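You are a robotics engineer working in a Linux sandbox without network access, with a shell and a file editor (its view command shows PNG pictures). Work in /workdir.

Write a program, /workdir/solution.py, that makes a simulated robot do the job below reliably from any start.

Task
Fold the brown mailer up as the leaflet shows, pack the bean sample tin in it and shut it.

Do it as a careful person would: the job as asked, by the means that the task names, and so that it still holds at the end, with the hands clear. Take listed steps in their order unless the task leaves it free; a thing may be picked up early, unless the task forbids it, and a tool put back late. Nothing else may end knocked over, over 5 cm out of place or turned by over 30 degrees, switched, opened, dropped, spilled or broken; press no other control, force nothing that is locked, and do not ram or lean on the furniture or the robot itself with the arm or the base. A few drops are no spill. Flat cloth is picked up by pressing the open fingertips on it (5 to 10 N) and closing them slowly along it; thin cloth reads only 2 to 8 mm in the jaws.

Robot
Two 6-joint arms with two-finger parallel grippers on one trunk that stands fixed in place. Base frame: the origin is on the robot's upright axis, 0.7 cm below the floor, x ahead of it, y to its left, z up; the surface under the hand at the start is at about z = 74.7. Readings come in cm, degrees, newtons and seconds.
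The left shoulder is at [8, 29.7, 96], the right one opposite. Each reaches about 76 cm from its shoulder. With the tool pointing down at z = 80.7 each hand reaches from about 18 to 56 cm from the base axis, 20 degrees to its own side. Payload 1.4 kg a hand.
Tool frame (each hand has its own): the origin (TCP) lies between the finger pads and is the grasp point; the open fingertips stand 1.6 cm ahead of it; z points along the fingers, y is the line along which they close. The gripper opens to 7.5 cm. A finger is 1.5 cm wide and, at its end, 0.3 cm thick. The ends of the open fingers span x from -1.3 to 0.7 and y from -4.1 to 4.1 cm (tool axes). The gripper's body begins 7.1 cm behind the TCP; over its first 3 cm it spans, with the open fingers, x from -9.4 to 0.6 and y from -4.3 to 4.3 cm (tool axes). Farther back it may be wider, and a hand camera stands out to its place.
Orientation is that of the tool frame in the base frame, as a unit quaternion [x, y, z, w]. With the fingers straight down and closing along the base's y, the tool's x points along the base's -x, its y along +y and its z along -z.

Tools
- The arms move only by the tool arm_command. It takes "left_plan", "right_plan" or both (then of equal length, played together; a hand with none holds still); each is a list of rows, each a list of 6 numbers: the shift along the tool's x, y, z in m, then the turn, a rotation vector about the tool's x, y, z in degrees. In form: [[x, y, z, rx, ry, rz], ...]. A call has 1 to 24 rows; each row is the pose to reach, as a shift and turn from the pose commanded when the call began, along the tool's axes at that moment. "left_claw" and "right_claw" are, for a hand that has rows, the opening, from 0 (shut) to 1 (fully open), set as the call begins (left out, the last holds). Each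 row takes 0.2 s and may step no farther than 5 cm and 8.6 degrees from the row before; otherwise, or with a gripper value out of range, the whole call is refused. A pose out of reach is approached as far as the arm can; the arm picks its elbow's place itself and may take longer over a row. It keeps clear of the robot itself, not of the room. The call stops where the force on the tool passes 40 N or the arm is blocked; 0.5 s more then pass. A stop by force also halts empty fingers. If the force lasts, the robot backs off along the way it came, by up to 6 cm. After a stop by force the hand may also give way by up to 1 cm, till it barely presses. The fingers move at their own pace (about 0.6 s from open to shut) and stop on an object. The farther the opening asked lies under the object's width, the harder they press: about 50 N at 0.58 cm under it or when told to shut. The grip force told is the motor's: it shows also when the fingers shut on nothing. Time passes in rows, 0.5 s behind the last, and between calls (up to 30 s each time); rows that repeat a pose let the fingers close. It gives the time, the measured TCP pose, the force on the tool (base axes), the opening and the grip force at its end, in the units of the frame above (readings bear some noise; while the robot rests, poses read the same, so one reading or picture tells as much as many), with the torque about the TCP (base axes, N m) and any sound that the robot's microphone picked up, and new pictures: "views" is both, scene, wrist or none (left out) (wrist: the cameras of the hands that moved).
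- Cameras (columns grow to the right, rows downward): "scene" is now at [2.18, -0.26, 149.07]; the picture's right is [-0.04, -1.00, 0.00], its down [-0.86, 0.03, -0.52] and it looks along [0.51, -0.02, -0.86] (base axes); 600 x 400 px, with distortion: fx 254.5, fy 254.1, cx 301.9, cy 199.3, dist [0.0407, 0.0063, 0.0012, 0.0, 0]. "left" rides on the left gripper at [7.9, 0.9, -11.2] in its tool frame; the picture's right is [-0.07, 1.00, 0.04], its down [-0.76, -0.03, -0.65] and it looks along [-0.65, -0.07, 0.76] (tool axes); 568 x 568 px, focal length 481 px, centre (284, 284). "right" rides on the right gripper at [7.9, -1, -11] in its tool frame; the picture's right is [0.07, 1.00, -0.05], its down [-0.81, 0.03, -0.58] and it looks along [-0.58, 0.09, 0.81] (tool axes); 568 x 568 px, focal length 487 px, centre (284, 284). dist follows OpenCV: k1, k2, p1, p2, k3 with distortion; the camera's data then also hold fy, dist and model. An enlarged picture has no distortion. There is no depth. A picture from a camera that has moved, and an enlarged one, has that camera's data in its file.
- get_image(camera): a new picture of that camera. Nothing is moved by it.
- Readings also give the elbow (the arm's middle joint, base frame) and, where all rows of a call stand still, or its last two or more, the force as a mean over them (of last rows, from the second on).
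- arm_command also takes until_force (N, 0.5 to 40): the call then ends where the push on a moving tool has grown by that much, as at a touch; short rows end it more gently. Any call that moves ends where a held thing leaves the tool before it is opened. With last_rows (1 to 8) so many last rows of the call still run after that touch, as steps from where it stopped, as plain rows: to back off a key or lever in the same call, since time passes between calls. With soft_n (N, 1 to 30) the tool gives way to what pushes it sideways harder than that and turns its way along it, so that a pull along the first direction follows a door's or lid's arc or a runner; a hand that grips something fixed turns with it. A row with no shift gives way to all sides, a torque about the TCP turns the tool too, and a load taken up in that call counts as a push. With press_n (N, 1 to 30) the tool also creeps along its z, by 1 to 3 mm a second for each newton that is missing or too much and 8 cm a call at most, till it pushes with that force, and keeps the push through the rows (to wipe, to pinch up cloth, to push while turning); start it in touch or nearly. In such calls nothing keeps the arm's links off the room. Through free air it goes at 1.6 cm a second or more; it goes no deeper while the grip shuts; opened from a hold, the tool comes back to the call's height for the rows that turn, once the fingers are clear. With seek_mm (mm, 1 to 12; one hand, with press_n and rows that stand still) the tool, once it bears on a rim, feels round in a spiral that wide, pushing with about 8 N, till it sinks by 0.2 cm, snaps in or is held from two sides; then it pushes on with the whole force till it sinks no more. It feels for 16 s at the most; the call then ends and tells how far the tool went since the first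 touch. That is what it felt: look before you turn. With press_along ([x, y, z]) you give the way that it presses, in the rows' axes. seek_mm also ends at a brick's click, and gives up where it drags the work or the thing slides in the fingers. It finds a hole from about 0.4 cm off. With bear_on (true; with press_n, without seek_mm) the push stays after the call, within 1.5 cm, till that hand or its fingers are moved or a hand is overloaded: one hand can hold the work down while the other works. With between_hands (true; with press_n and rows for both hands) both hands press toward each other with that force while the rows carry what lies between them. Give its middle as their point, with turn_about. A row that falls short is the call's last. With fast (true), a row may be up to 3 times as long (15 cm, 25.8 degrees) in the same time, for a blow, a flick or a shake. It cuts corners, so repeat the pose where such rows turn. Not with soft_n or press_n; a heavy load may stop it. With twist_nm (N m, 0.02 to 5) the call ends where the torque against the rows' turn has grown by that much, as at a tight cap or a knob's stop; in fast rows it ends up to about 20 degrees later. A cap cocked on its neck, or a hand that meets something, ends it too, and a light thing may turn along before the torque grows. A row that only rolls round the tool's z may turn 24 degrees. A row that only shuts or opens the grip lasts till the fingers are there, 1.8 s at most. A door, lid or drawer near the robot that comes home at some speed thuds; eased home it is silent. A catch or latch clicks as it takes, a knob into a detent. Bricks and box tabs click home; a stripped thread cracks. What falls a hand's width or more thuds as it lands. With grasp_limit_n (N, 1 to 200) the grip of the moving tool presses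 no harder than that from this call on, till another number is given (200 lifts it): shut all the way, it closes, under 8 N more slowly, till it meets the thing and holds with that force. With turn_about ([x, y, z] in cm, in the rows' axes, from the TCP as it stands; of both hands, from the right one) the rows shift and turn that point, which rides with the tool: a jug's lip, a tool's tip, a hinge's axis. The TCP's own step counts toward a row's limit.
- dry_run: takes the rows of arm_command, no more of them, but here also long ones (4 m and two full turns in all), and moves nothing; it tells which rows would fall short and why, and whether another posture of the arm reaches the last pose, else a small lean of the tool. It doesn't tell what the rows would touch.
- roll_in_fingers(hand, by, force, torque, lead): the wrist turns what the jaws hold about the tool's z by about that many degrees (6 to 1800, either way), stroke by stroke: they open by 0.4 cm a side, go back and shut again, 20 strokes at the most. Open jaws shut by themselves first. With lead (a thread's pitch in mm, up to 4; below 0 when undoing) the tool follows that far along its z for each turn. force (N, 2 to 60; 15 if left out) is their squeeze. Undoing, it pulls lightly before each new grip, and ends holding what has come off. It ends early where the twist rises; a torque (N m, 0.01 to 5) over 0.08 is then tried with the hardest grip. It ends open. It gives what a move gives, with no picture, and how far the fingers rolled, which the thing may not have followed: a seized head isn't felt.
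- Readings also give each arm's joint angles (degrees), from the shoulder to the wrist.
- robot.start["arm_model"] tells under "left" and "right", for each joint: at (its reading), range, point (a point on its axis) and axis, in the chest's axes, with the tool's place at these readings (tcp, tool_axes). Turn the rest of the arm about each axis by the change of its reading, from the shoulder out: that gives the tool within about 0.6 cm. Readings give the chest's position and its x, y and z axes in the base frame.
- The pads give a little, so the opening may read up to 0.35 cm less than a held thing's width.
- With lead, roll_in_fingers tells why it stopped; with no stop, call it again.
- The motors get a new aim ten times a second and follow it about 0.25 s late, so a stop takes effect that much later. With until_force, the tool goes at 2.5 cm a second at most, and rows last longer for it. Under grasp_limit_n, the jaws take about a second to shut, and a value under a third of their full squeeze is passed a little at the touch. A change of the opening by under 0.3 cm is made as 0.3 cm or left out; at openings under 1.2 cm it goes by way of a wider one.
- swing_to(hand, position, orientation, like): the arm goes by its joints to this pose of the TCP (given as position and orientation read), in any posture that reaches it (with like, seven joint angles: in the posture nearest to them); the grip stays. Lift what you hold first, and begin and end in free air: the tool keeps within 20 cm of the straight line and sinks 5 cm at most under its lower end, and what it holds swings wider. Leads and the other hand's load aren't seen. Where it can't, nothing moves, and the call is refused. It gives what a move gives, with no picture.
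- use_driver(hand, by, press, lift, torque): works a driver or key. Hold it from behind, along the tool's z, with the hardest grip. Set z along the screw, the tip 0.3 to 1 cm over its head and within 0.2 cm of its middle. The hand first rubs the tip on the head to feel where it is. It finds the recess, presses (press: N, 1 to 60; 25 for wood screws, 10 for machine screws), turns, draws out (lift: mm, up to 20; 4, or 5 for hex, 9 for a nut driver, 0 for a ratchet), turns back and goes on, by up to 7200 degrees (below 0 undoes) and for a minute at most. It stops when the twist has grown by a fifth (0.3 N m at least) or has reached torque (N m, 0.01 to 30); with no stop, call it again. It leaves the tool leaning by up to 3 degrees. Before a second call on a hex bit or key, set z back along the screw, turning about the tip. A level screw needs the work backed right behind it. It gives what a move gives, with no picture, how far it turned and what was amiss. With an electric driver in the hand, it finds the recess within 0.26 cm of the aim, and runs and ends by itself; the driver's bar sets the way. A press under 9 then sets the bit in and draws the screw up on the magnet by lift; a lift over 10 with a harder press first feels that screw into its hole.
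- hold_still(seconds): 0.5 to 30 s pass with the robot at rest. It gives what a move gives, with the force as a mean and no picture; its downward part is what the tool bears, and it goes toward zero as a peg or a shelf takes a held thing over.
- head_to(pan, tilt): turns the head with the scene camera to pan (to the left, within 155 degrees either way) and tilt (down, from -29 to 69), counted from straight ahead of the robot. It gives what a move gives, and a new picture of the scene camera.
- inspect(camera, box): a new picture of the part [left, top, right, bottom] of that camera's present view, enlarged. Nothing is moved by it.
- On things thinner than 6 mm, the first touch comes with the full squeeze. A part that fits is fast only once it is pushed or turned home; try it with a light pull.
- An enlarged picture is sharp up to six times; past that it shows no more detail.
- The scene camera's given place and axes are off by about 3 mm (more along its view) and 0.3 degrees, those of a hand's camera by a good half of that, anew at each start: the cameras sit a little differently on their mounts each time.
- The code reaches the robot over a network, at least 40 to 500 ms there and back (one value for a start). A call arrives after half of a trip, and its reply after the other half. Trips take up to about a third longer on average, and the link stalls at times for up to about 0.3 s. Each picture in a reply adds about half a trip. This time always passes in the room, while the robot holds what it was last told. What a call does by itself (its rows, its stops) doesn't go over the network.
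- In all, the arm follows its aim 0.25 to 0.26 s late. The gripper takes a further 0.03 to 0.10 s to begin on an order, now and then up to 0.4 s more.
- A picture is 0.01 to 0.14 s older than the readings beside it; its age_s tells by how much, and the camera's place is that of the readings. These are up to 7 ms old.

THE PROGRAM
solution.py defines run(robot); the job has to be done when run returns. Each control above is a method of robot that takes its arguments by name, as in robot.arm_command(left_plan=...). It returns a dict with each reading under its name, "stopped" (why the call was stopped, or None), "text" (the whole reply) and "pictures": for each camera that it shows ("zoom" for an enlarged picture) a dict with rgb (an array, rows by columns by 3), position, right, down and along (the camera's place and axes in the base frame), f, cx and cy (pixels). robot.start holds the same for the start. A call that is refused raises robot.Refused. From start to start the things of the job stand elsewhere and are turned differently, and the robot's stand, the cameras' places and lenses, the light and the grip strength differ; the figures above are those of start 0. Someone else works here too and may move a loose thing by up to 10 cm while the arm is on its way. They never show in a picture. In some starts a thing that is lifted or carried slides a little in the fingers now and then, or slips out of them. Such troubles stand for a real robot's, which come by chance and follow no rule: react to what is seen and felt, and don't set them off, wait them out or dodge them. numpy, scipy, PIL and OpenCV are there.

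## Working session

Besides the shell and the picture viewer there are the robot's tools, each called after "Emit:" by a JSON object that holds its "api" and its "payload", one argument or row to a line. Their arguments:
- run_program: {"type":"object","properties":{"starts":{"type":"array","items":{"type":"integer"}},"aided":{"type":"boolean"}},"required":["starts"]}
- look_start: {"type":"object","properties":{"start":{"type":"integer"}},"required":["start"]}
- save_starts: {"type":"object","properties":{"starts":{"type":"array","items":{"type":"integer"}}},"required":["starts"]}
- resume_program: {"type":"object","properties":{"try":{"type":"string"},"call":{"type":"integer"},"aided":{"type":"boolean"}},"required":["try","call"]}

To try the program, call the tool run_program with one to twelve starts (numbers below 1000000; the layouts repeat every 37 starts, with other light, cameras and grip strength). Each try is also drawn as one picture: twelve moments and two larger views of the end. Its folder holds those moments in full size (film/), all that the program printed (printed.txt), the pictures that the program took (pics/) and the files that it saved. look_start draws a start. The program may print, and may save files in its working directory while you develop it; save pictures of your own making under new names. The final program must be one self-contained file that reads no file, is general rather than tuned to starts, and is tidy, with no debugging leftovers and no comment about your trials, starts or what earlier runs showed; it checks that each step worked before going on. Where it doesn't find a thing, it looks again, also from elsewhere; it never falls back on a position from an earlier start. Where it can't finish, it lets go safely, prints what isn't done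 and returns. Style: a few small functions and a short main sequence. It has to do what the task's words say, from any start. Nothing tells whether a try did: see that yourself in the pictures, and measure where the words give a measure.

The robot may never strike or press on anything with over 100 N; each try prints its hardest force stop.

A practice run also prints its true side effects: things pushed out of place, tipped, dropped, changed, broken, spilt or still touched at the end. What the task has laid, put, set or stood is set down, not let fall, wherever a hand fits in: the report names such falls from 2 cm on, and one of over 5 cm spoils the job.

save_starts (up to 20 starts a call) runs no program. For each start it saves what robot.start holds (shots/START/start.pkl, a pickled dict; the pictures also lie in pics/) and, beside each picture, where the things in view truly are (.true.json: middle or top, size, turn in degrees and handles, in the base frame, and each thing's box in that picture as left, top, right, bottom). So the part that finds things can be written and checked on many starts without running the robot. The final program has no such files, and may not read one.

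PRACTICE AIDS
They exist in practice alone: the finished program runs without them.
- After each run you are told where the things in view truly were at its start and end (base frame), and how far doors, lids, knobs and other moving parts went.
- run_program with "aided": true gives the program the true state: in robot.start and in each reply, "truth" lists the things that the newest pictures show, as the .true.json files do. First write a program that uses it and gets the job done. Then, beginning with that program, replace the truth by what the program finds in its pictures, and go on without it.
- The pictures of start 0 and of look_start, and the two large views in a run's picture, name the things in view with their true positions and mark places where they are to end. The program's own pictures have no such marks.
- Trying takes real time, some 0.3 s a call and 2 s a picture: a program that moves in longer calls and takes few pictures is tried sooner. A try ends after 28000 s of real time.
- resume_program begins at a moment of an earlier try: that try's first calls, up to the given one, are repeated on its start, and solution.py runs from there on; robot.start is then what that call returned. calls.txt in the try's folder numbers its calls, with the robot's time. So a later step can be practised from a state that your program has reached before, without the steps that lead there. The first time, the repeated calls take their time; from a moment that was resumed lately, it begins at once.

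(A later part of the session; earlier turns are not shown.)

```bash
cd /workdir && cat m2_motion.py
```

```text
STIFFNESS = np.radians([80, 80, 80, 10, 10, 10]) * 100
FRICTION = np.array([.42, 1.65, 1.0, 1.4, 1.1, 1.0])
PLAY, FLEX = np.array([.16, .1, 0, .15, .22, .33]), .06
USUAL_ERRORS = -.45 * np.isin(np.arange(24), (8, 9))
ERROR_SPREAD = np.repeat([2.5, 2.5, .3, .3, .6, .2, .15, .2], 3)
MID_JOINTS = np.array([25, 35, 75, 65, 90, 0])


class Arm:
    """One soft arm: where it truly is, and what to command so that it gets to a pose."""

    def __init__(self, name, side, reading):
        self.name, self.side = name, side
        self.errors, self.friction, self.sag = USUAL_ERRORS, FRICTION, np.zeros(6)
        self.load, self.contact, self.views, self.unsure = NOTHING, NIL, [], False
        self.take(reading)
        self.command = self.read
        self.goal = self.pose()

    def take(self, reading):
        R = Rotation.from_quat(reading[self.name + '_orientation']).as_matrix()
        self.read = Pose(reading[self.name + '_position'] + TCP_TO_TIP * R[:, 2], R)
        self.gap = reading[self.name + '_finger_gap']
        self.q = inverse(self.side, *self.read[:2])[0]

    def dead_band(self, q):
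        return self.friction * [1, np.clip(.6 + .65 * sin(q[1]), .5, 1.3), 1, 1, 1, 1]

    def lag(self):
        return inverse(self.side, *self.command[:2])[0] - self.q + self.sag

    def link_angles(self):
        free = np.clip(self.lag(), -FRICTION, FRICTION)
        return self.q - PLAY * free / FRICTION - FLEX * (self.lag() - free)

    def corrected(self, q, errors):
        """The true pose at these angles; errors are joint zeros, joint gains, the shoulder's shift and tilt."""
        p, R = forward(self.side, q + errors[:6] + errors[6:12] * (q - MID_JOINTS) / 50)[:2]
        tilt = turn(errors[15:18])
        return Pose(tilt @ (p - shoulder(self.side)) + shoulder(self.side) + errors[12:15], tilt @ R)

    def pose(self):
        return self.corrected(self.link_angles(), self.errors)

    def angles_for(self, pose):
        back, root = turn(-self.errors[15:18]), shoulder(self.side)
        q, margin = inverse(self.side, back @ (pose.p - self.errors[12:15] - root) + root, back @ pose.R)
        return q - self.errors[:6] - self.errors[6:12] * (q - MID_JOINTS) / 50, margin

    def balls(self, pose, gap=None):
        load = np.column_stack([pose.p + self.load[:, :3] @ pose.R.T, self.load[:, 3]])
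        return np.vstack([arm_balls(self.side, inverse(self.side, *pose[:2])[0], self.gap if gap is None else gap), load])

    def body(self):
        """The arm's balls where it is and where it is told to be, with a wide berth round the forearm."""
        balls = np.vstack([self.balls(self.pose()), self.balls(self.command)])
        return balls + (balls > 4) * [0, 0, 0, 5]

    def learn_friction(self, rests):
        """Fit each joint's friction and sag to how far it trailed its command at these rests."""
        bands = np.array([self.dead_band(q) * np.sign(lag) * (abs(lag) > .4 * self.dead_band(q)) for q, lag in rests])
        lags = np.array([lag for _, lag in rests]) * (bands != 0)
        terms = [np.column_stack([band, band != 0]) for band in bands.T]
        scale, bias = np.transpose([np.linalg.solve(A.T @ A + np.eye(2), A.T @ extra)
                                    for A, extra in zip(terms, (lags - bands).T)])
        self.friction, self.sag = self.friction * (1 + scale), self.sag - bias

    def strain(self, q, force):
        p, R, places, spins = forward(self.side, q)
        return np.cross(spins, p + R @ self.contact - places) @ force / STIFFNESS

    def commands(self, path):
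        """Poses to command along a path: each joint leads by its friction and by the force wanted."""
        last, way, found = None, np.zeros(6), []
        for pose in path:
            q = self.angles_for(pose)[0]
            strain = self.strain(q, pose.force)
            q = q + FLEX * strain
            way, last = way if last is None else np.clip(.7 * way + (q - last) / .08, -1, 1), q
            lead = way * self.dead_band(q) + strain
            found.append(Pose(*forward(self.side, q + lead + PLAY * np.clip(lead / FRICTION, -1, 1) - self.sag)[:2],
                              pose.force))
        return found

    def rows(self, commands):
        p, R, _ = self.command
        return [[*((R.T @ (c.p - TCP_TO_TIP * c.R[:, 2] - p) + TCP_TO_TIP * Z) / 100).tolist(),
                 *turn_of(R.T @ c.R).tolist()] for c in commands]


def in_rows(aims):
    """The aims for one or both arms after the first, with steps between them no longer than a row may be."""
    rows = aims[:1]
    for aim in aims[1:]:
        count = max(step_count(a, b, 4.6, 8.4) for a, b in zip(rows[-1], aim))
        rows += zip(*(between(a, b, count) for a, b in zip(rows[-1], aim)))
    return rows[1:]


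class Rig:
    """The robot with both arms."""

    def __init__(self, robot):
        self.robot = robot
        self.arms = self.left, self.right = Arm('left', 1, robot.start), Arm('right', -1, robot.start)
        self.reply, self.clicks = robot.start, 0

    def take(self, reply):
        self.reply = reply
        self.clicks += sum(line.count('click') for line in reply['text'].split('\n') if 'heard' in line)
        for arm in self.arms:
            arm.take(reply)
        return reply

    def move(self, ways, step=2.5, gap=None, **options):
        """Lead each arm of ways through its poses, in step with the other. False if they were stopped."""
        paths = {arm: [arm.goal if arm.goal.force.any() else arm.pose()] for arm in ways}
        for k in range(max(map(len, ways.values()))):
            goals = {arm: way[min(k, len(way) - 1)] for arm, way in ways.items()}
            count = max(step_count(paths[arm][-1], goals[arm], step, 2 + 1.5 * step) for arm in ways)
            for arm in ways:
                paths[arm] += between(paths[arm][-1], goals[arm], count)
                arm.goal = goals[arm]
        for path in paths.values():
            path.insert(-1, between(*path[-2:], 4)[2])
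        aims = list(zip(*(arm.commands(paths[arm])[1:] for arm in ways)))
        if gap is not None:
            options[next(iter(ways)).name + '_claw'] = min(1., gap / 7.5)
        while aims:
            aims = in_rows([[arm.command for arm in ways]] + aims)
            if self.send(dict(zip(ways, zip(*aims[:24]))), options):
                aims = aims[24:]
            elif (slip := re.search(r'row (\d+).*left the tool', self.reply['text'])) and not any(len(arm.load) for arm in ways):
                aims = aims[int(slip[1]) - 1:]
            else:
                return False
        return True

    def send(self, commands, options):
        plans = {arm.name + '_plan': arm.rows(poses) for arm, poses in commands.items()}
        reply = self.take(self.robot.arm_command(**plans, **options))
        done = not reply['stopped'] and 'out of reach' not in reply['text']
        for arm, poses in commands.items():
            arm.command, arm.unsure = poses[-1] if done else arm.read, arm.unsure or not done
        return done

    def swing(self, arm, pose):
        """Go to a pose in free air by the joints; after it the commanded pose is known for sure."""
        self.take(self.robot.swing_to(hand=arm.name, position=(pose.p - TCP_TO_TIP * pose.R[:, 2]).tolist(),
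                                      orientation=Rotation.from_matrix(pose.R).as_quat().tolist()))
        arm.command, arm.goal, arm.unsure = pose, arm.pose(), False
```

```bash
cd /workdir && cat m3_model.py m5_bench.py
```

```text
# ---------------------------------------------------------------- the mailer

TABLE_GUESS = 74.2
TIN, LABEL = (12.5, 5.5, 3.4), (4.4, 7.5)
CARD = .3
HALF_WIDTH, HALF_DEPTH, WALL = 10.85, 6.65, 6.25
Panel = namedtuple('Panel', 'parent hinge out corners')


def make_panels():
    """Each panel of the flat blank: its parent, a point of its crease, the way it extends, its corners."""
    def both(half):
        return half + [(-u, v) for u, v in half[::-1]]

    ear = [(10.5, 6.95), (16.3, 6.95), (16.65, 7.3), (16.65, 11.15), (14.2, 12.48), (10.5, 12.73)]
    table = {
        'base': (None, NIL, NIL, both([(10.85, -6.65), (10.85, 6.65)])),
        'front': ('base', 6.65, -V, both([(.4, -11.93), (.85, -12.28), (1.05, -12.9), (10.5, -12.9), (10.5, -6.65)])),
        'back': ('base', 6.65, V, both([(10.5, 6.65), (10.5, 12.9)])),
        'lid': ('back', 12.9, V, both([(9.7, 12.9), (9.7, 25.85)])),
        'tuck': ('lid', 25.85, V, both([(9.25, 25.85), (9.25, 29.3), (9.08, 30.2), (8.58, 30.93), (7.85, 31.43),
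                                        (6.95, 31.6)]))}
    for side, s in (('right ', 1), ('left ', -1)):
        for name, (parent, crease, corners) in {
            'outer': ('base', 10.85, [(10.85, -6.65), (11.3, -6.8), (17.1, -6.8), (17.1, 6.8), (11.3, 6.8),
                                      (10.85, 6.65)]),
            'top': (side + 'outer', 17.1, [(17.1, -6.4), (17.8, -6.4), (17.8, 6.4), (17.1, 6.4)]),
            'inner': (side + 'top', 17.8, [(u, v) for v, u in both([(6.4, 17.8), (6.08, 23.85), (4.75, 23.85),
                                                                    (4.5, 24.15), (2.45, 24.15), (2.2, 23.85)])]),
            'back ear': ('back', 10.5, ear),
            'front ear': ('front', 10.5, [(u, -v) for u, v in ear]),
            'wing': ('lid', 9.7, [(9.7, 13.2), (10.6, 13.36), (11.5, 13.85), (12.4, 14.62), (13.3, 15.72),
                                  (14.2, 17.1), (15.05, 18.7), (15.05, 23.35), (9.7, 25.25)])}.items():
            table[side + name] = (parent, crease, s * U, [(s * u, v) for u, v in corners])
    return {name: Panel(parent, crease * out + CARD / 2 * Z, out, np.array([(u, v, CARD / 2) for u, v in corners]))
            for name, (parent, crease, out, corners) in table.items()}


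def rim_points(corners):
    return np.vstack([np.linspace(a, b, int(norm(b - a)) + 1, endpoint=False)
                      for a, b in zip(corners, np.roll(corners, -1, 0))])


def cover(corners):
    """Points spread over a panel and along its rim."""
    inside = [(u, v, CARD / 2) for u, v in product(np.arange(-24, 32, 1.2), repeat=2)
              if cv2.pointPolygonTest(np.float32(corners[:, :2]), (u, v), True) > .5]
    return np.array([*rim_points(corners), *inside])


PANELS = make_panels()
COVER = {name: cover(panel.corners) for name, panel in PANELS.items()}


def family(name):
    """A panel and all that hangs on it."""
    return [name] + [kin for child in PANELS if PANELS[child].parent == name for kin in family(child)]


RIMS = {name: ConvexHull(np.vstack([PANELS[kin].corners[:, :2] for kin in family(name)])).equations for name in PANELS}


class Mailer:
    """Where the mailer lies (x, y, the table's z, yaw) and how far each crease is folded."""

    def __init__(self, place, folds=None):
        self.place, self.folds = np.array(place, float), dict(folds or dict.fromkeys(PANELS, 0.))

    def world(self, points):
        return self.place[:3] + points @ turn(self.place[3] * Z).T

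    def local(self, points):
        return (points - self.place[:3]) @ turn(self.place[3] * Z)

    def hand(self, pose):
        R = turn(self.place[3] * Z)
        return Pose(self.world(pose.p), R @ pose.R, R @ pose.force)

    def folded(self, name, points):
        """Where points of a panel of the flat blank are now, in the mailer's axes."""
        while name != 'base':
            panel = PANELS[name]
            points = panel.hinge + (points - panel.hinge) @ turn(self.folds[name] * np.cross(panel.out, Z)).T
            name = panel.parent
        return points

    def frames(self):
        """How each panel is turned and shifted from its place in the flat blank."""
        found = {'base': (np.eye(3), NIL)}
        for name, (parent, hinge, out, _) in list(PANELS.items())[1:]:
            R, t = found[parent]
            turned = R @ turn(self.folds[name] * (out[1] * U - out[0] * V))
            found[name] = turned, t + (R - turned) @ hinge
        return map(np.array, zip(*found.values()))

    def bent(self, name, angle):
        return Mailer(self.place, {**self.folds, name: angle})

    def ways(self, name):
        """The way a panel extends now, and the way it goes when it is folded further."""
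        root, out, up = self.folded(name, np.array([NIL, PANELS[name].out, Z]))
        return out - root, up - root

    def angle_of(self, name, point):
        """How far a panel would have to be folded to pass through this point."""
        out, up = self.bent(name, 0).ways(name)
        arm = point - self.folded(name, PANELS[name].hinge)
        return (atan(arm @ up, arm @ out) + 90) % 360 - 90

    def swept(self, name, top):
        return np.vstack([self.bent(name, angle).balls(family(name)) for angle in np.arange(top, self.folds[name], -12)])

    def balls(self, names=PANELS):
        points = np.vstack([self.folded(name, COVER[name]) for name in names])
        points = self.world(points[points[:, 2] > CARD])
        return np.column_stack([points, np.full(len(points), CARD)])


    def footprint(self):
        points = self.world(np.vstack([self.folded(name, COVER[name][::2]) for name in PANELS]) * (U + V) + TIN[2] / 2 * Z)
        return np.column_stack([points, np.full(len(points), CARD)])


def tin_balls(place):
    if place is None:
        return NOTHING
    points = np.array(list(product(np.linspace(-4.8, 4.8, 5), (-1.3, 1.3), [TIN[2] / 2])))
    return np.column_stack([place[:3] + points @ turn(place[3] * Z).T, np.full(len(points), 2.)])

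# ---------------------------------------------------------------- the bench

PARKED = np.array([-60, -15, 95, 72, 90, 0])


class Bench(Rig):
    """The robot with all that it knows of the table, the leaflet, the mailer and the tin."""

    def __init__(self, robot):
        super().__init__(robot)
        self.mailer = Mailer([0, 0, TABLE_GUESS, 0])
        self.tin = self.station = self.edge = self.wide = self.holder = self.grip = self.held = None
        self.fence, self.locked, self.tops = NOTHING, set(), {}
        self.random = np.random.default_rng(0)

    def inland(self, points):
        """How far points lie from the table's edge."""
        return (points @ self.edge[0] - self.edge[1]).min(-1)

    def things(self):
        return np.vstack([self.fence, tin_balls(self.tin), self.mailer.balls()])

    def other(self, arm):
        return self.left if arm is self.right else self.right

    def room(self, arm, pose, things, touching=False):
        """The least distance of the arm from these things, the robot's mount and the table."""
        balls = arm.balls(pose)
        _, _, z, r = balls.T
        return min(ball_gap(balls, things), mount_gap(balls), (z - r)[r > 1.2 * touching].min() - self.mailer.place[2])

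    def route(self, arm, goal):
        """A way through free air, even in the joints, with detours as far as they are needed."""
        other = self.other(arm)
        things = np.vstack([self.things(), other.body() + [0, 0, 0, 2]])
        ends = np.array([arm.link_angles(), arm.angles_for(goal)[0]])
        rooms = [min(3, self.room(arm, pose, things) - .3) for pose in (arm.pose(), goal)]
        for attempt in range(600):
            detour = self.random.normal(size=(2, 6)) * [1, 1, 1, 1, .6, 1] + [0, -1, 0, 0, 0, 0]
            knots = np.linspace(*ends, 4) + np.pad(detour, ((1, 1), (0, 0))) * min(attempt / 5, 25)
            knots[1:3] = np.clip(knots[1:3], JOINT_LOW + [8, 8, 40, 8, 8, 8], JOINT_HIGH - 8)
            way = [arm.corrected(q, arm.errors) for a, b in zip(knots, knots[1:])
                   for q in np.linspace(a, b, int(max(abs(b - a) / [3, 3, 3, 5, 5, 6])) + 2)[1:]]
            if all(arm.angles_for(pose)[1] > 0 and self.room(arm, pose, things) >
                   min(3, *(r + norm(pose.p - end.p) / 6 for r, end in zip(rooms, (way[0], goal)))) for pose in way):
                return way
        raise Failed(f'the {arm.name} hand finds no free way')

    def travel(self, arm, goal, gap=None, **options):
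        arm.contact = NIL
        if gap is not None and abs(gap - arm.gap) > .3:
            self.move({arm: [arm.goal]}, gap=gap)
        if not self.move({arm: self.route(arm, goal)}, step=4.4, **options):
            raise Failed(f'the {arm.name} hand was stopped on its way')

    def park(self, *arms):
        for arm in arms:
            if max(abs(arm.q - PARKED)) > 6:
                self.travel(arm, arm.corrected(PARKED, arm.errors))
            if arm.unsure:
                self.swing(arm, Pose(*forward(arm.side, PARKED)[:2]))

    def look_wide(self, pan=12, tilt=56):
        self.wide = self.take(self.robot.head_to(pan=pan, tilt=tilt))['pictures']['scene']
        return self.wide

    def look_close(self, point, width):
        half = np.array([width / 2, width / 3])
        middle = np.clip(project(self.wide, point), half, [600, 400] - half)
        box = np.r_[middle - half, middle + half].astype(int).tolist()
        self.seen = self.robot.inspect(camera='scene', box=box)
        return self.seen['pictures']['zoom']


GAZES = (12, 56), (-15, 56), (35, 58), (10, 45)


def find_blank(bench, height_spread=.001):
    for gaze in GAZES:
        place = spot_blank(bench.look_wide(*gaze), bench.mailer.place[2])
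        if place is not None:
            place, support = fit_blank(bench.look_close(Mailer(place).world(6 * V), 240), place, height_spread)
            if support > 120:
                bench.mailer = Mailer(place)
                return
    raise Failed('the flat mailer was not found')


def survey(bench):
    """Find the blank, the table's edge, the leaflet and the tin."""
    bench.move({arm: [Pose(*forward(arm.side, q)[:2]) for q in np.linspace(arm.q, [arm.q[0], *PARKED[1:]], 4)]
                for arm in bench.arms}, step=4)
    bench.park(*bench.arms)
    find_blank(bench, 1.5)
    bench.edge, bench.fence = map_table(bench.wide, bench.mailer)
    find_tin(bench)


def find_tin(bench):
    for gaze in GAZES:
        place = spot_tin(bench.look_wide(*gaze), bench.mailer.place[2])
        bench.tin = None if place is None else fit_tin(bench.look_close(place[:3] + TIN[2] * Z, 102), place)
        if bench.tin is not None:
            return
    raise Failed('the tin was not found')


def viewpoints(bench, arm, count):
    """Poses, as unlike each other as can be, from which the hand's camera sees corners of the blank."""
    things, found = bench.things(), []
    for _ in range(1500):
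        lean, tilt, roll, distance = bench.random.uniform([-5, -10, -110, 25], [35, 50, 110, 32])
        R = turn(-lean * V) @ turn(-arm.side * tilt * U) @ axes(-Z, -U) @ turn(roll * Z)
        corner = bench.mailer.world(bench.random.choice([[17, -8, 0], [17, 8, 0], [12, 14, 0], [10, 25, 0]])
                                    * [bench.random.choice([-1, 1]), 1, 1])
        pose = Pose(corner - R @ ([7.9, 0, -12.7] + distance * unit([-.4, 0, 1])), R)
        q, margin = arm.angles_for(pose)
        if margin > 10 and bench.inland(corner) > 5 and corner[0] > 26 and bench.room(arm, pose, things) > 4:
            found.append((q / [15, 20, 25, 25, 20, 50], pose))
    chosen = [min(found, key=lambda view: norm(view[0] - np.mean([q for q, _ in found], 0)))]
    while len(chosen) < count:
        chosen.append(max(found, key=lambda view: min(norm(view[0] - q) for q, _ in chosen)))
    return [pose for _, pose in chosen[:1] + sorted(chosen[1:], key=lambda view: view[0][5])]


def calibrate(bench, arm, count):
    """Learn how the arm truly stands at its readings, from its camera's pictures of the flat blank."""
    rests = []
    for pose in viewpoints(bench, arm, count):
        bench.travel(arm, pose)
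        bench.take(bench.robot.hold_still(seconds=.5))
        rests.append((arm.q, arm.lag()))
        arm.views.append(take_view(arm, bench.mailer, bench.robot.get_image(camera=arm.name)['pictures'][arm.name]))
    arm.learn_friction(rests)
    agreeing = fit_arm(arm)
    print('  calibrated', arm.name, agreeing, len(arm.views))
    bench.park(arm)
    return agreeing
```

```bash
cd /workdir && cat m4_vision.py m4_wision.py
```

```text
# ---------------------------------------------------------------- seeing

def camera_axes(pic):
    return np.column_stack([pic['right'], pic['down'], pic['along']])


def project(pic, points):
    x, y, z = np.moveaxis((points - pic['position']) @ camera_axes(pic), -1, 0)
    x, y = x / np.maximum(z, .1), y / np.maximum(z, .1)
    k1, k2, p1, p2, k3 = pic.get('dist', np.zeros(5))
    r = x * x + y * y
    radial = 1 + r * (k1 + r * (k2 + r * k3))
    return np.stack([pic['f'] * (x * radial + 2 * p1 * x * y + p2 * (r + 2 * x * x)) + pic['cx'] - .5,
                     pic.get('fy', pic['f']) * (y * radial + 2 * p2 * x * y + p1 * (r + 2 * y * y)) + pic['cy'] - .5], -1)


def sample(image, pixels):
    return map_coordinates(image, np.moveaxis(pixels[..., ::-1], -1, 0), order=1, mode='nearest')


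def blur(image, sigma):
    return cv2.GaussianBlur(np.asarray(image, np.float32), (0, 0), sigma)


def redness(rgb):
    rgb = blur(rgb, 1.2) + 4
    return np.log(rgb[..., 0] / rgb[..., 1])


def signed_distance(mask):
    """Distance in pixels from the mask's border, negative inside."""
    outside, inside = (cv2.distanceTransform(m.astype(np.uint8), cv2.DIST_L2, 0) for m in (~mask, mask))
    return np.where(mask, .5 - inside, outside - .5)


def make_blank_map():
    numbers = np.zeros((2000, 2000), np.uint8)
    for number, panel in enumerate(PANELS.values(), 1):
        cv2.fillPoly(numbers, [np.int32((panel.corners[:, :2] + 40) * 25 * 16)], number, shift=4)
    return numbers


BLANK_MAP = make_blank_map()
BLANK_FIELD = signed_distance(BLANK_MAP > 0) / 25 + .02


def blank_distance(points):
    """How far points in the mailer's axes lie outside the flat blank's outline."""
    return sample(BLANK_FIELD, (points[..., :2] + 40) * 25)


def outline_rays(pic):
    """Rays, in the camera's axes, along the border between brown card and green table."""
    red = redness(pic['rgb'])
    down, across = np.gradient(blur(red, 1.2))
    rows, columns = np.nonzero(cv2.Canny(np.int16(across * 1e4), np.int16(down * 1e4), 250, 400, L2gradient=True))
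    pixels = np.column_stack([columns, rows])
    way = unit(np.column_stack([across[rows, columns], down[rows, columns]]))
    profile = sample(red, pixels + np.arange(-6, 7)[:, None, None] * way)
    low, high = profile[:2].mean(0), profile[-2:].mean(0)
    step = (high - low) * (high > .04) * (low > -.55)
    clean = step > max(.25, .8 * np.percentile(np.r_[step, 0], 85))
    shift = (.5 - (profile[2:-2] - low)[:, clean] / (high - low)[clean]).sum(0)
    pixels = (pixels[clean] + shift[:, None] * way[clean])[::3]
    return np.column_stack([pixels + .5 - [pic['cx'], pic['cy']], np.full(len(pixels), pic['f'])])


def outline_misfit(mailer, eye, rays):
    eye, rays = mailer.local(eye), rays @ turn(mailer.place[3] * Z)
    slopes = rays / np.minimum(rays[:, 2:], -1)
    return np.minimum(*(blank_distance(eye + (z - eye[2]) * slopes) for z in (0, CARD)))


def fit(misfit, start, spread, scales, usual=None):
    """Robust least squares, from coarse to fine, with a weak pull towards the usual values."""
    usual, found = start if usual is None else usual, start
    for scale in scales:
        def cost(x):
            e = misfit(x) / scale
            return np.r_[.3 * e / np.hypot(1, e), (x - usual) / spread]
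        found = least_squares(lambda t: cost(found + (t - 1) * spread), np.ones(len(start)), diff_step=.001,
                              max_nfev=12, ftol=1e-3).x * spread - spread + found
    return found


PLAN_STEP = .5
PLAN = np.stack(np.meshgrid(np.arange(0, 100, PLAN_STEP), np.arange(-65, 85, PLAN_STEP), [0.]), -1)[:, :, 0]


def from_above(pic, height):
    """The picture redrawn as a plan of the level at this height."""
    return cv2.remap(pic['rgb'], np.float32(project(pic, PLAN + height * Z)), None, cv2.INTER_LINEAR)


def best_match(plan, weights, reach, yaws):
    """Where and how turned a pattern of weights fits a plan best: the match, x, y and the yaw."""
    count = int(reach / PLAN_STEP)
    grid = np.stack(np.meshgrid(*[np.arange(-count, count + 1) * PLAN_STEP] * 2, [0.]), -1)[:, :, 0]
    plan, found = np.pad(np.float32(plan), count, mode='edge'), []
    for yaw in yaws:
        high, low = weights(grid @ turn(yaw * Z))
        pattern = np.float32(high / high.sum() - low / low.sum())
        _, match, _, (column, row) = cv2.minMaxLoc(cv2.matchTemplate(plan, pattern, cv2.TM_CCORR))
        found.append((match, *PLAN[row, column, :2], yaw))
    return max(found)


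def spot_blank(pic, table):
    """The rough place of the flat blank in a wide picture, or None."""
    def weights(points):
        return blank_distance(points) < 0, abs(blank_distance(points) - 2) < 2
    plan = np.clip(redness(from_above(pic, table)), -.2, .2)
    match, x, y, yaw = best_match(plan, weights, 37, range(-225, 135, 5))
    return [x, y, table, yaw] if match > .13 else None


def spot_tin(pic, table):
    """The rough place of the tin in a wide picture, by its pale label on the dark teal lid, or None."""
    def weights(points):
        along, across = abs(points[..., 0]), abs(points[..., 1])
        return (along < 3.3) & (across < 1.8), (abs(along - 5.1) < .8) & (across < 2.2)
    plan = blur(from_above(pic, table + TIN[2]), .6) + 4
    match, x, y, yaw = best_match(np.clip(np.log(plan[..., 0] / plan[..., 1]), -.9, -.1), weights, 7, range(0, 180, 10))
    return np.array([x, y, table, yaw]) if match > .25 else None


def fit_tin(pic, place):
    """The tin's exact place from its label in a close picture, or None."""
    grid = np.stack(np.meshgrid(*[np.arange(-100, 101) / 10] * 2, [TIN[2]]), -1)[:, :, 0] + place[:3]
    red = sample(blur(pic['rgb'][..., 0], 1), project(pic, grid))
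    pale = np.uint8(red > .6 * np.percentile(red[80:121, 80:121], 80))
    pale = cv2.morphologyEx(pale, cv2.MORPH_OPEN, np.ones((3, 3)))
    for contour in cv2.findContours(pale, cv2.RETR_LIST, cv2.CHAIN_APPROX_SIMPLE)[0]:
        middle, sides, yaw = cv2.minAreaRect(contour)
        if norm(np.sort(sides) / 10 - LABEL) < .8:
            return np.array([*grid[0, 0, :2] + np.array(middle) / 10, place[2], yaw + 90 * (sides[1] > sides[0])])
    return None


def map_table(pic, mailer):
    """The table's front and right edges (inward normals and offsets), and balls that fence off the leaflet."""
    red = redness(from_above(pic, mailer.place[2]))
    distance = blank_distance(mailer.local(PLAN))
    table, card = np.percentile(red[abs(distance - 4) < 2], 40), np.median(red[distance < -1])
    green = cv2.morphologyEx(np.uint8(red < .75 * table + .25 * card), cv2.MORPH_OPEN, np.ones((7, 7)))
    _, labels = cv2.connectedComponents(green | np.uint8(distance < 2))
    top = (labels == np.median(labels[distance < 0])) & (green > 0)
    points = PLAN[top]

    def support(way):
        return np.sum((points @ way < (points @ way).min() + 1) & (points[:, 0] > MOUNT_SHADOW + 2))
    inward = max((turn(angle * Z) @ U for angle in np.arange(-35, 80, .5)), key=support)
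    offset = (points @ inward).min() - .5
    normals = np.column_stack([inward, np.cross(Z, inward)])
    strange = np.uint8(~top & (distance > 2) & (PLAN @ inward > offset + 35) & (PLAN[..., 0] > MOUNT_SHADOW))
    strange = cv2.morphologyEx(strange, cv2.MORPH_OPEN, cv2.getStructuringElement(cv2.MORPH_ELLIPSE, (17, 17)))
    rim = PLAN[abs(signed_distance(strange > 0) + 6) < .5][::3]
    fence = [np.column_stack([rim + .5 * h * unit(rim) + (mailer.place[2] + h) * Z, np.full(len(rim), 3.2)])
             for h in range(1, 27, 5)]
    return (normals, (points @ normals).min(0) - .5), np.vstack(fence)


def fit_blank(pic, place, height_spread):
    rays = outline_rays(pic) @ camera_axes(pic).T

    def misfit(x):
        return outline_misfit(Mailer(x[:4]), pic['position'], rays) - x[4]
    found = fit(misfit, np.r_[place, 0], np.array([5, 5, height_spread, 15, .05]), (1.5, .5, .15))
    return found[:4], np.sum(abs(misfit(found)) < .2)


def take_view(arm, mailer, pic):
    """What is needed of a hand camera's picture: the joint angles, and the eye and rays in the hand's axes."""
    p, R, _ = arm.read
    return arm.link_angles(), R.T @ (pic['position'] - p), outline_rays(pic) @ camera_axes(pic).T @ R, mailer


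def camera_mount(arm, q, errors):
    p, R, _ = arm.corrected(q, errors)
    return Pose(p + R @ errors[18:21], R @ turn(errors[21:]))


def true_picture(arm, pic):
    """A hand camera's picture with the camera's place as calibrated."""
    p, R, _ = camera_mount(arm, arm.link_angles(), arm.errors)
    R = R @ arm.read.R.T
    return {**pic, 'position': p + R @ (pic['position'] - arm.read.p), **{way: R @ pic[way] for way in ('right', 'down', 'along')}}


def locate_hand(arm, view, scales):
    """The pose of the camera's mount at which the flat blank looks as in this view, or None."""
    q, eye, rays, mailer = view
    p, R, _ = camera_mount(arm, q, arm.errors)
    rays = rays[abs(outline_misfit(mailer, p + R @ eye, rays @ R.T)) < 2.5 * scales[0]]

    def misfit(x):
        return outline_misfit(mailer, p + x[:3] + turn(x[3:]) @ R @ eye, rays @ (turn(x[3:]) @ R).T)
    found = fit(misfit, np.zeros(6), np.repeat([.7, 2.5], 3), scales)
    if np.sum(abs(misfit(found)) < .1) < max(80, .6 * len(rays)):
        return None
    return Pose(p + found[:3], turn(found[3:]) @ R)


def fit_arm(arm):
    """Fit the arm's errors to its views of the flat blank. Gives the number of views that agree."""
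    def misfit(errors):
        pairs = [(camera_mount(arm, q, errors), pose) for q, pose in seen if pose is not None]
        return np.ravel([[a.p - b.p, turn_of(a.R @ b.R.T) / 4] for a, b in pairs])
    for scales in ((1.6, .6, .2, .06), (.5, .2, .06)):
        seen = [(view[0], locate_hand(arm, view, scales)) for view in arm.views]
        arm.errors = fit(misfit, arm.errors, 12 * ERROR_SPREAD, (1, .3), USUAL_ERRORS)
    return np.sum(norm(misfit(arm.errors).reshape(-1, 6)) < .5)


NAMES = list(PANELS)
CHAINS = [('back', 'lid', -1.4), ('lid', 'tuck', -2), ('right outer', 'right inner', -1.6), ('left outer', 'left inner', -1.6)]


def make_rim_pieces():
    """The ends of short pieces of all panels' rims, and the panel that each belongs to."""
    rims = [rim_points(panel.corners) for panel in PANELS.values()]
    return (np.concatenate([np.stack([rim, np.roll(rim, -1, 0)], 1) for rim in rims]),
            np.repeat(range(len(rims)), list(map(len, rims))))


RIM_PIECES, RIM_OWNERS = make_rim_pieces()


def in_sight(points, eye, R, t):
    """Which points no panel hides from the eye, with the panels turned by R and shifted by t."""
    points, eye = (points - t[:, None]) @ R, (eye - t[:, None]) @ R
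    share = points[..., 2:] - CARD / 2
    share /= points[..., 2:] - eye[..., 2:]
    cells = np.int32(np.clip(points[..., :2] + share * (eye - points)[..., :2] + 40, 0, 79) * 25)
    hit = BLANK_MAP[cells[..., 1], cells[..., 0]] == np.arange(len(R))[:, None] + 1
    return ~(hit & (share[..., 0] > .005)).any(0)


def likeness(pic, arms):
    """A function that tells how well a mailer's outline and edges agree with this picture, around the arms."""
    light = np.log(blur(pic['rgb'], .8) + 6)
    brown = light[..., 0] - light[..., 2]
    free = np.ones_like(brown)
    for *centre, radius in arms:
        depth = (centre - pic['position']) @ pic['along']
        cv2.circle(free, np.int32(project(pic, np.array(centre))), int((radius + .6) * pic['f'] / depth), 0, -1)
    low, high = np.percentile(brown, [40, 97])
    for _ in range(3):
        low, high = (np.median(brown[(brown > (low + high) / 2) == side]) for side in (False, True))
    card = np.clip((2 * brown - low - high) / (high - low) * 1.5, -free, 1)
    down, across = np.gradient(light[..., 0]) * (signed_distance(card > .2) < -2)
    edges = np.sqrt([blur((cos(a) * down - sin(a) * across) ** 2, .8) for a in range(0, 180, 30)])
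    edges = np.tanh((edges - 2 * np.median(edges[:, card > .5])).clip(0) / EDGE_STRENGTH).reshape(6, -1)

    def score(mailer):
        R, t = mailer.frames()
        ends = RIM_PIECES @ R[RIM_OWNERS].transpose(0, 2, 1) + t[RIM_OWNERS, None]
        skin = CARD / 2 * R[RIM_OWNERS, :, 2]
        a, b, *faces = np.int32(16 * project(pic, mailer.world(np.array([*ends.swapaxes(0, 1), ends[:, 0] + skin,
                                                                          ends[:, 0] - skin]))))
        shape, lines = np.zeros((2, *card.shape), np.uint8)
        for face, k in product(faces, range(len(R))):
            cv2.fillPoly(shape, [face[RIM_OWNERS == k]], 1, shift=4)
        slopes = np.round(atan(*(b - a).T[::-1]) / 30) % 6
        seen = in_sight(ends.mean(1), mailer.local(pic['position']), R, t)
        for k in range(6):
            cv2.polylines(lines, np.stack([a, b], 1)[seen & (slopes == k)], False, k + 1, 2, shift=4)
        drawn = np.flatnonzero(lines > 0)
        return ((cv2.mean(card, shape)[0] * cv2.countNonZero(shape) + EDGE_WEIGHT * edges[lines.flat[drawn] - 1, drawn].sum())
                * (norm(pic['position'] - mailer.place[:3]) * 0 + 85 / pic['f']) ** 2 + ends[..., 2].clip(max=0).sum())
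    return score


EDGE_STRENGTH, EDGE_WEIGHT = .05, 2


def fit_mailer(score, guess, loose):
    """The mailer that scores best near the guess, by its place and the angles of the loose creases."""
    def changed(x):
        return Mailer(guess.place + [x[0] / 6, x[1] / 6, 0, x[2] / 2],
                      {**guess.folds, **{name: guess.folds[name] + by for name, by in zip(loose, x[3:])}})

    def merit(x):
        mailer = changed(x)
        if not -60 < min(mailer.folds.values()) <= max(mailer.folds.values()) < 125:
            return -np.inf
        return score(mailer) - .2 * np.log1p((x[3:] / 6) ** 2).sum()
    ways = list(np.eye(3 + len(loose)))
    ways += [ways[3 + loose.index(a)] + k * ways[3 + loose.index(b)] for a, b, k in CHAINS if a in loose and b in loose]

    def climb(x, stages):
        best = merit(x)
        for step, count, some in stages:
            for way in some:
                best, x = max([(best, x)] + [(merit(x + k * step * way), x + k * step * way)
                                             for k in range(-count, count + 1) if k], key=lambda pair: pair[0])
        return best, x
    starts = [climb(0 * ways[0], [(9, 6, ways[:3])] * 3 + [(2, 3, ways[:3])] * 2)[1]]
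    starts += [0 * ways[0]] * int(norm(starts[0]) > 3)
    stages = [(4, 3, ways[3:]), (2, 2, ways), (5, 20, ways[3:]), (2, 3, ways), (4, 5, ways[3:]), (2, 2, ways)]
    _, x = max((climb(x, stages) for x in starts), key=lambda pair: pair[0])
    return changed(climb(x, [(1, 2, ways), (.5, 1, ways)] * 2)[1])
```

```bash
cd /workdir && cat m6_skills.py m6_tidy.py
```

```text
# ---------------------------------------------------------------- handling card

def tip(point, z, x=-V, force=NIL):
    return Pose(np.array(point, float), axes(z, x), np.array(force, float))


def slant(right, front=0):
    """The way the fingers point when the hand leans so far to the right and to the front."""
    return unit([-sin(right) * cos(front), sin(front), -cos(right) * cos(front)])


def shifted(pose, by, force=NIL):
    return Pose(pose.p + by, pose.R, np.array(force, float))


def reach(bench, arm, pose, gap=0):
    bench.travel(arm, bench.mailer.hand(pose), gap)


def bracing(grip, pose):
    """The holding hand's pose that takes up half of the other hand's sideways push."""
    return grip._replace(force=grip.force - .55 * pose.force * (U + V))


def stroke(bench, arm, poses, step=1., **options):
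    """Lead a hand through poses that are given in the mailer's axes."""
    ways = {arm: poses}
    if bench.grip is not None:
        ways[bench.other(arm)] = [bench.grip if bench.held == 'ears' else bracing(bench.grip, pose) for pose in poses]
    if not bench.move({arm: list(map(bench.mailer.hand, way)) for arm, way in ways.items()}, step, **options):
        raise Failed(f'the {arm.name} hand was stopped')


def withdraw(bench, arm, *shifts):
    """Stop pushing, and go by these shifts along the mailer's axes."""
    now = Pose(bench.mailer.local(arm.pose().p), turn(-bench.mailer.place[3] * Z) @ arm.pose().R)
    stroke(bench, arm, [shifted(now, by) for by in np.cumsum([NIL, *shifts], 0)], 1.5)


def pinch(bench, arm, pose, thickness):
    stroke(bench, arm, [pose] * 5, gap=0, grasp_limit_n=200)
    note(bench, 'pinched %.2f' % arm.gap, arm)
    if not .7 * thickness - .11 < arm.gap < thickness + .3:
        raise Failed(f'the card is not in the {arm.name} fingers')


def first_good(options, ease):
    """The first of these options whose ease reaches 1, or else the best one."""
    tried = []
    for option in options:
        tried.append((ease(option), option))
        if tried[-1][0] >= 1:
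            break
    return max(tried, key=lambda pair: pair[0])[1]


def leeway(bench, arm, way):
    """How freely the arm can be led through these poses: 1 is ample, 0 is at a limit."""
    return min(min(inverse(arm.side, *c[:2])[1] / 7, mount_gap(arm.balls(c)) / 1.5)
               for c in arm.commands(list(map(bench.mailer.hand, way))))


def hold(bench, arm, spots, way, force, swept=NOTHING):
    """Press the card down at one of these spots, clear of the other hand's way."""
    other, hand = bench.other(arm), bench.mailer.hand
    hardest = max(way, key=lambda pose: norm(pose.force[:2]))
    way = list(map(hand, way))
    passing = np.vstack([other.balls(pose, 2) for pose in (way + other.commands(way))[::-1 - len(way) // 6]]) + [0, 0, 0, 1]
    things = np.vstack([bench.things(), swept, passing])

    def ease(grip):
        commands = arm.commands([hand(grip), hand(bracing(grip, hardest))])
        margin = min(arm.angles_for(hand(grip))[1], *(inverse(arm.side, *c[:2])[1] for c in commands)) / 4 - 1
        if margin < 0 or bench.inland(hand(grip).p) < 1.5 or max(norm(c.p - hand(grip).p) for c in commands) > 13.5:
            return -9
        balls = np.vstack([arm.balls(c) for c in commands])
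        room = min(1, margin, bench.room(arm, hand(grip), things, True), ball_gap(balls, passing), mount_gap(balls))
        return room - 4 * (1 + grip.force[2] / force)
    grip = first_good((tip((*spot, CARD)[:3], slant(-arm.side * right, front), turn(roll * Z) @ -V, -force * share * Z)
                       for share, spot, right, front, roll in
                       product((1, .8, .65), spots, (15, 30, 45), (10, 25, -10, 40), (0, 30, -30, 60, -60, 90, -90))), ease)
    print('  hold', grip.p[:2], grip.R[:, 2], grip.R[:, 0], round(grip.force[2]), round(ease(grip), 1))
    if ease(grip) < -4:
        raise Failed(f'the {arm.name} hand finds no hold')
    bear_down(bench, arm, grip)


def bear_down(bench, arm, grip):
    reach(bench, arm, shifted(grip, 2.5 * Z))
    stroke(bench, arm, [shifted(grip, NIL), grip])
    bench.holder, bench.grip = arm, grip


def let_go(bench, upright=False):
    arm, grip, held = bench.holder, bench.grip, bench.held
    bench.holder = bench.grip = bench.held = None
    if held == 'front':
        bench.mailer.folds['front'] = 90 if upright else 48
        grip = front_grip(arm, max(60, bench.mailer.folds['front']))
    if held in ('front', 'side'):
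        stroke(bench, arm, [shifted(grip, NIL, -6 * Z)])
        stroke(bench, arm, [shifted(grip, NIL)], gap=4)
    withdraw(bench, arm, -3.5 * (held in ('front', 'side')) * grip.R[:, 2], 3 * Z)


Edge = namedtuple('Edge', 'panel spot R push bend')


def prying(mailer, edge, angle, extra=0):
    bend = edge.bend * min(1, angle / 18) + extra
    return pushing(mailer, edge.panel, angle, (*edge.spot, 0), edge.R, bend, edge.push)


def pry(bench, arm, edge, top):
    """Butt the fingertips against a panel's free edge and carry it up by friction. Gives the angle reached."""
    mailer, out = bench.mailer, PANELS[edge.panel].out
    start = prying(mailer, edge, 0)
    seat = Z if bench.inland(mailer.world(start.p)) > 0 else Z / 8
    reach(bench, arm, shifted(start, 1.8 * out + 3 * Z))
    stroke(bench, arm, [shifted(start, off * out, -down * seat - inward * out) for off, down, inward in
                        ((1.2, 0, 0), (1.2, 4, 0), (.1, 4, 7), (.1, 8, 3), (.1, 6, edge.push), (0, 0, edge.push))], .7)
    reached, extra = -9, 1
    while extra < 8:
        finger = mailer.local(arm.pose().p)
        angle = mailer.angle_of(edge.panel, finger)
        miss = (finger - prying(mailer, edge, angle).p) @ out
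        print('%.0f' % angle, end=' ')
        if abs(miss) > 1.5:
            break
        reached, extra = angle, extra + .5 * (angle < reached + 1)
        if reached > top:
            break
        stroke(bench, arm, [prying(mailer, edge, max(angle, 0) + 4, extra)], .15)
    withdraw(bench, arm, (3 + 6 * (1 - cos(min(reached, 90)))) * out)
    note(bench, 'pried')
    return reached


def pushing(mailer, name, angle, point, R, force, inward=0):
    """The pose that pushes on this point of a panel when that is folded so far."""
    mailer = mailer.bent(name, angle)
    along, up = mailer.ways(name)
    return Pose(mailer.folded(name, np.array(point, float)), R, force * up - inward * along)


def touching(mailer, name, spot, R, force=0):
    """The pose at which the shut fingers, with their tips over this spot of a panel's face, just touch it."""
    frame = mailer.folded(name, np.array([spot, NIL, U, V, -Z if spot[2] else Z]))
    point, ways = frame[0], frame[2:] - frame[1]
    balls = SHUT_HAND[:, :3] @ (ways @ R).T + (*spot[:2], 0)
    aside = (balls[:, :2] @ RIMS[name][:, :2].T + RIMS[name][:, 2]).max(1, initial=0)
    over = aside < SHUT_HAND[:, 3]
    off = max(balls[over, 2] + np.sqrt(SHUT_HAND[over, 3] ** 2 - aside[over] ** 2))
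    return Pose(point - off * ways[2], R, force * ways[2]), off


def cheapest_path(costs, steps):
    """One choice from each row of costs, such that they are least together with the steps between them."""
    total, links = costs[0], []
    for row in costs[1:]:
        links.append((total + steps).argmin(1))
        total = (total + steps).min(1) + row
    path = [total.argmin()]
    for link in links[::-1]:
        path.insert(0, link[path[0]])
    return path


def plan_fold(bench, arm, name, spot, states, forces):
    """Poses that push on a spot of a panel through these states of the mailer, with the hand clear of all else."""
    hands = np.array([axes(slant(-arm.side * out, front), -V + Z) @ turn(roll * Z) for out, front, roll in
                      product(range(-15, 76, 15), range(-15, 61, 15), range(-120, 121, 20))])

    def cost(state, R, things):
        pose, off = touching(state, name, spot, R)
        margin = arm.angles_for(state.hand(pose))[1]
        if margin < 6 or off > 5 or pose.p[2] < .2:
            return 99
        return off + max(0, 18 - margin) / 5 + 2 * max(0, 2 - bench.room(arm, state.hand(pose), things, True))
    costs, other = [], bench.other(arm)
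    for state in states:
        things = np.vstack([bench.fence, tin_balls(bench.tin), state.balls(set(PANELS) - set(family(name))), other.body()])
        costs.append([cost(state, R, things) for R in hands])
    path = cheapest_path(np.array(costs), 4 * np.expm1(3 - np.einsum('aij,bij->ab', hands, hands)))
    print('  plan', name, np.array([row[k] for row, k in zip(costs, path)]), [(k // 78 * 15 - 15, k // 13 % 6 * 15 - 15, k % 13 * 20 - 120) for k in map(int, path[::len(path) // 2 - 1 or 1])])
    return [touching(state, name, spot, hands[k], force)[0] for state, k, force in zip(states, path, forces)]


Sweep = namedtuple('Sweep', 'name angles way')


def plan_sweep(bench, arm, name, spot, top, force, by=None, give=None):
    """Plan to fold a crease to the top angle by a spot of its panel, or of the one named, while others give way."""
    mailer, rest = bench.mailer, bench.mailer.folds[name]
    radius = (spot - PANELS[name].hinge) @ PANELS[name].out
    way = np.sign(top - rest)
    angles = np.linspace(rest - way * (4 + 60 / radius), top, int(abs(top - rest) / 14) + 3)
    loads = np.clip(way * (angles - rest) / (12 + .8 * max(0, rest)), 0, 1)
    states = [mailer.bent(name, angle) for angle in angles]
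    for state, load, (kin, stiffness) in ((*pair, item) for pair in zip(states, loads) for item in (give or {}).items()):
        p, _, push = touching(state, by or name, spot, np.eye(3), force * load)[0]
        lever = state.folded(by or name, np.array(spot)) - state.folded(kin, PANELS[kin].hinge)
        state.folds[kin] += np.cross(lever, push) @ np.cross(*state.ways(kin)) / stiffness
    return Sweep(name, angles, plan_fold(bench, arm, by or name, spot, states, force * loads))


def sweep(bench, arm, plan, rest):
    """Push a panel as planned, let it spring back to its rest, and draw the fingers off it."""
    name, angles, way = plan
    reach(bench, arm, shifted(way[0], -7 * way[0].R[:, 2]))
    stroke(bench, arm, way[:1], 1.5)
    follow(bench, arm, way[1:] + way[-1:])
    note(bench, 'top', arm)
    back = way[max(0, np.argmin(abs(angles - rest)) - 1):]
    stroke(bench, arm, eased(back[:0:-1]) + [shifted(back[0], -off * back[0].R[:, 2]) for off in (0, 7)], 1.5)
    bench.mailer.folds[name] = rest


def eased(way):
    return [pose._replace(force=pose.force / 2) for pose in way]


def follow(bench, arm, way, watched=U + V + Z):
    """Go through poses one by one, and push harder or softer wherever the fingers trail or run ahead."""
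    extra = NIL
    for pose in way:
        arm.goal = arm.pose()._replace(force=arm.goal.force)
        stroke(bench, arm, [shifted(pose, NIL, pose.force + extra)], .7)
        miss = (pose.p - bench.mailer.local(arm.pose().p)) * watched
        extra = np.clip(extra + .9 * np.clip(miss, -1.2, 1.2), -3.5, 3.5)
        trace(bench, arm, extra)
        if norm(miss) > 2.8:
            raise Failed(f'the {arm.name} hand strayed from its way')


# ---------------------------------------------------------------- making room

RIGHT_HAND_ROOM = np.array([[28, -2, 2, 7], [33, -2, 2, 7]])
DRAG_SPOTS = [*product(['base'], (0, 7, -7), [0]), *product(['back'], (0, 7, -7), [9.5]), *product(['lid'], (0, 7, -7), [19]),
              ('left outer', -14, 0), ('left inner', -21, 0), ('right outer', 14, 0), ('right inner', 21, 0)]


def ridge(arm):
    return np.array([-10.5 * arm.side, 0, WALL + CARD])


def placed(mailer, balls):
    return np.column_stack([mailer.world(balls[:, :3]), balls[:, 3]])


def choose_station(bench):
    """Where the blank should lie: on the table, in reach of both arms, and with room beside the leaflet."""
    def cost(place):
        mailer = Mailer(place)
        inland = bench.inland(mailer.world(np.array([[12, 0, 0], [9, -5, 0], [-18, -10, 0]])))
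        lacks = [2.5 - ball_gap(mailer.footprint(), bench.fence), 3 - min(inland)]
        return np.sum(np.clip(lacks, 0, None) ** 2) + np.sum(((mailer.place - [41, 2, place[2], -90]) / [2, 7, 1, 5]) ** 2)
    return np.array(min(product((40, 41, 42), range(-7, 17), [bench.mailer.place[2]], (-93, -90, -88)), key=cost))


def slide_path(start, goal, clearance):
    """Places along the table from start to goal, by a detour if the straight way has too little clearance."""
    def path(shift, share):
        via = (start + goal) / 2 + [*shift, 0, share * (goal[3] - start[3])]
        return np.vstack([np.linspace(start, via, 6)[:-1], np.linspace(via, goal, 6)])
    wanted = min(1.5, clearance(start), clearance(goal)) - .5
    return first_good((path(*option) for option in product(sorted(product(range(-12, 13, 4), repeat=2), key=norm), (0, .4, -.4))),
                      lambda places: min(map(clearance, places)) - wanted + 1)


def blank_path(bench, things):
    return slide_path(bench.mailer.place, bench.station,
                      lambda place: min(ball_gap(Mailer(place).footprint(), things), bench.inland(place[:3]) - 9))


def sliding(places, spot, R, force):
    """The poses of a fingertip that bears on a spot of a thing and slides it through these places."""
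    points = np.array([Mailer(place).world(np.array(spot)) for place in places])
    pulls = [NIL, *(.42 * step / max(norm(step), .02) for step in np.diff(points, axis=0))]
    return ([Pose(points[0] + 3 * Z, R), Pose(points[0], R)] + [Pose(p, R, force * (pull - Z)) for p, pull in zip(points, pulls)]
            + [Pose(points[-1], R, -force * Z), Pose(points[-1], R), Pose(points[-1] + 3 * Z, R)])


def way_ease(bench, arm, way):
    things = np.vstack([bench.fence, bench.mailer.balls()])
    things = things[things[:, 2] + things[:, 3] > way[1].p[2] + 1]
    return min(min(arm.angles_for(pose)[1] / 10, bench.room(arm, pose, things, True) / 2.5, bench.inland(pose.p) / 2)
               for pose in way[::2])


def slide(bench, ways):
    """Go along sliding ways, and at their ends pull harder till the fingers have got there."""
    def go(parts):
        if not bench.move(parts, 1.):
            raise Failed('a hand was stopped while it slid something')
    for arm, way in ways.items():
        bench.travel(arm, way[0], 0)
    go({arm: way[1:3] for arm, way in ways.items()})
    ends = {arm: shifted(way[-4], arm.pose().p - way[2].p, way[-4].force) for arm, way in ways.items()}
    go({arm: way[3:-3] for arm, way in ways.items()})
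    for _ in range(6):
        misses = {arm: np.clip(end.p - arm.pose().p, -1, 1) * (U + V) for arm, end in ends.items()}
        if max(map(norm, misses.values())) < .25:
            break
        go({arm: [arm.goal._replace(force=arm.goal.force + 1.3 * miss)] for arm, miss in misses.items()})
    go({arm: [shifted(pose, (arm.pose().p - pose.p) * (U + V), pose.force) for pose in way[-3:]] for arm, way in ways.items()})
    bench.park(*ways)


def drag_mailer(bench):
    """Press both hands on level parts of the mailer and slide it a part of its way to the station."""
    places = blank_path(bench, np.vstack([bench.fence, tin_balls(bench.tin)]))
    places = places[abs(places[:, 3] - places[0, 3]) < 42]
    spots = [bench.mailer.folded(name, np.array([u, v, CARD])) for name, u, v in DRAG_SPOTS]
    spots = [spot for spot in spots if spot[2] < 1] + [ridge(arm) for arm in bench.arms if arm.name + ' top' in bench.locked]

    def ways(arm):
        hands = [axes(turn(-90 * Z) @ slant(-20 * arm.side, front), turn(roll * Z) @ -U)
                 for roll, front in product((0, 70, -70), (15, 0, 30))]
        found = [first_good((sliding(places, spot, R, 12) for R in hands), lambda way: way_ease(bench, arm, way)) for spot in spots]
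        return [(way, min(1, way_ease(bench, arm, way))) for way in found]

    def merit(pair):
        (left, a), (right, b) = pair
        gap = min(ball_gap(bench.left.balls(left[k]), bench.right.balls(right[k])) for k in (0, -1))
        return (30 * min(a, b, gap / 9) - abs(norm(left[1].p - right[1].p) - 22)
                - norm(bench.mailer.local((left[1].p + right[1].p) / 2) - 5 * V) / 2)
    (left, _), (right, _) = best = max(product(*map(ways, bench.arms)), key=merit)
    print('  drag', places[-1], bench.mailer.local(left[1].p), bench.mailer.local(right[1].p), round(merit(best)))
    slide(bench, {bench.left: left, bench.right: right})


def slide_tin(bench, keep_out):
    """Press a fingertip on the tin and slide it towards the right arm, to a place outside these balls."""
    card = np.vstack([bench.mailer.footprint(), bench.fence])
    goals = [np.array([x, y, *bench.tin[2:]]) for x, y in product(range(30, 76, 2), range(-44, 16, 2))]
    goals = [goal for goal in goals if bench.inland(tin_balls(goal)[:, :3]).min() > 3 and ball_gap(tin_balls(goal), keep_out) > 1.5]
    goals.sort(key=lambda goal: abs(norm(goal[:2] - shoulder(-1)[:2]) - 42) + norm(goal - bench.tin) / 2)

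    def ways():
        for goal in goals[:40:4]:
            places = slide_path(bench.tin, goal, lambda place: min(ball_gap(tin_balls(place), card), bench.inland(place[:3]) - 3))
            for lean, arm, roll in product((15, 30, 45, 58), bench.arms[::-1], (0, 80, -80)):
                out = unit((places[5, :3] - shoulder(arm.side)) * (U + V))
                yield arm, sliding(places, TIN[2] * Z, axes(sin(lean) * out - cos(lean) * Z, -out) @ turn(roll * Z), 10)
    arm, way = first_good(ways(), lambda option: way_ease(bench, *option) / 1.5)
    print('  slide', arm.name, way[1].p, way[-2].p, way[0].R[:, 2], round(way_ease(bench, arm, way), 1))
    slide(bench, {arm: way})
```

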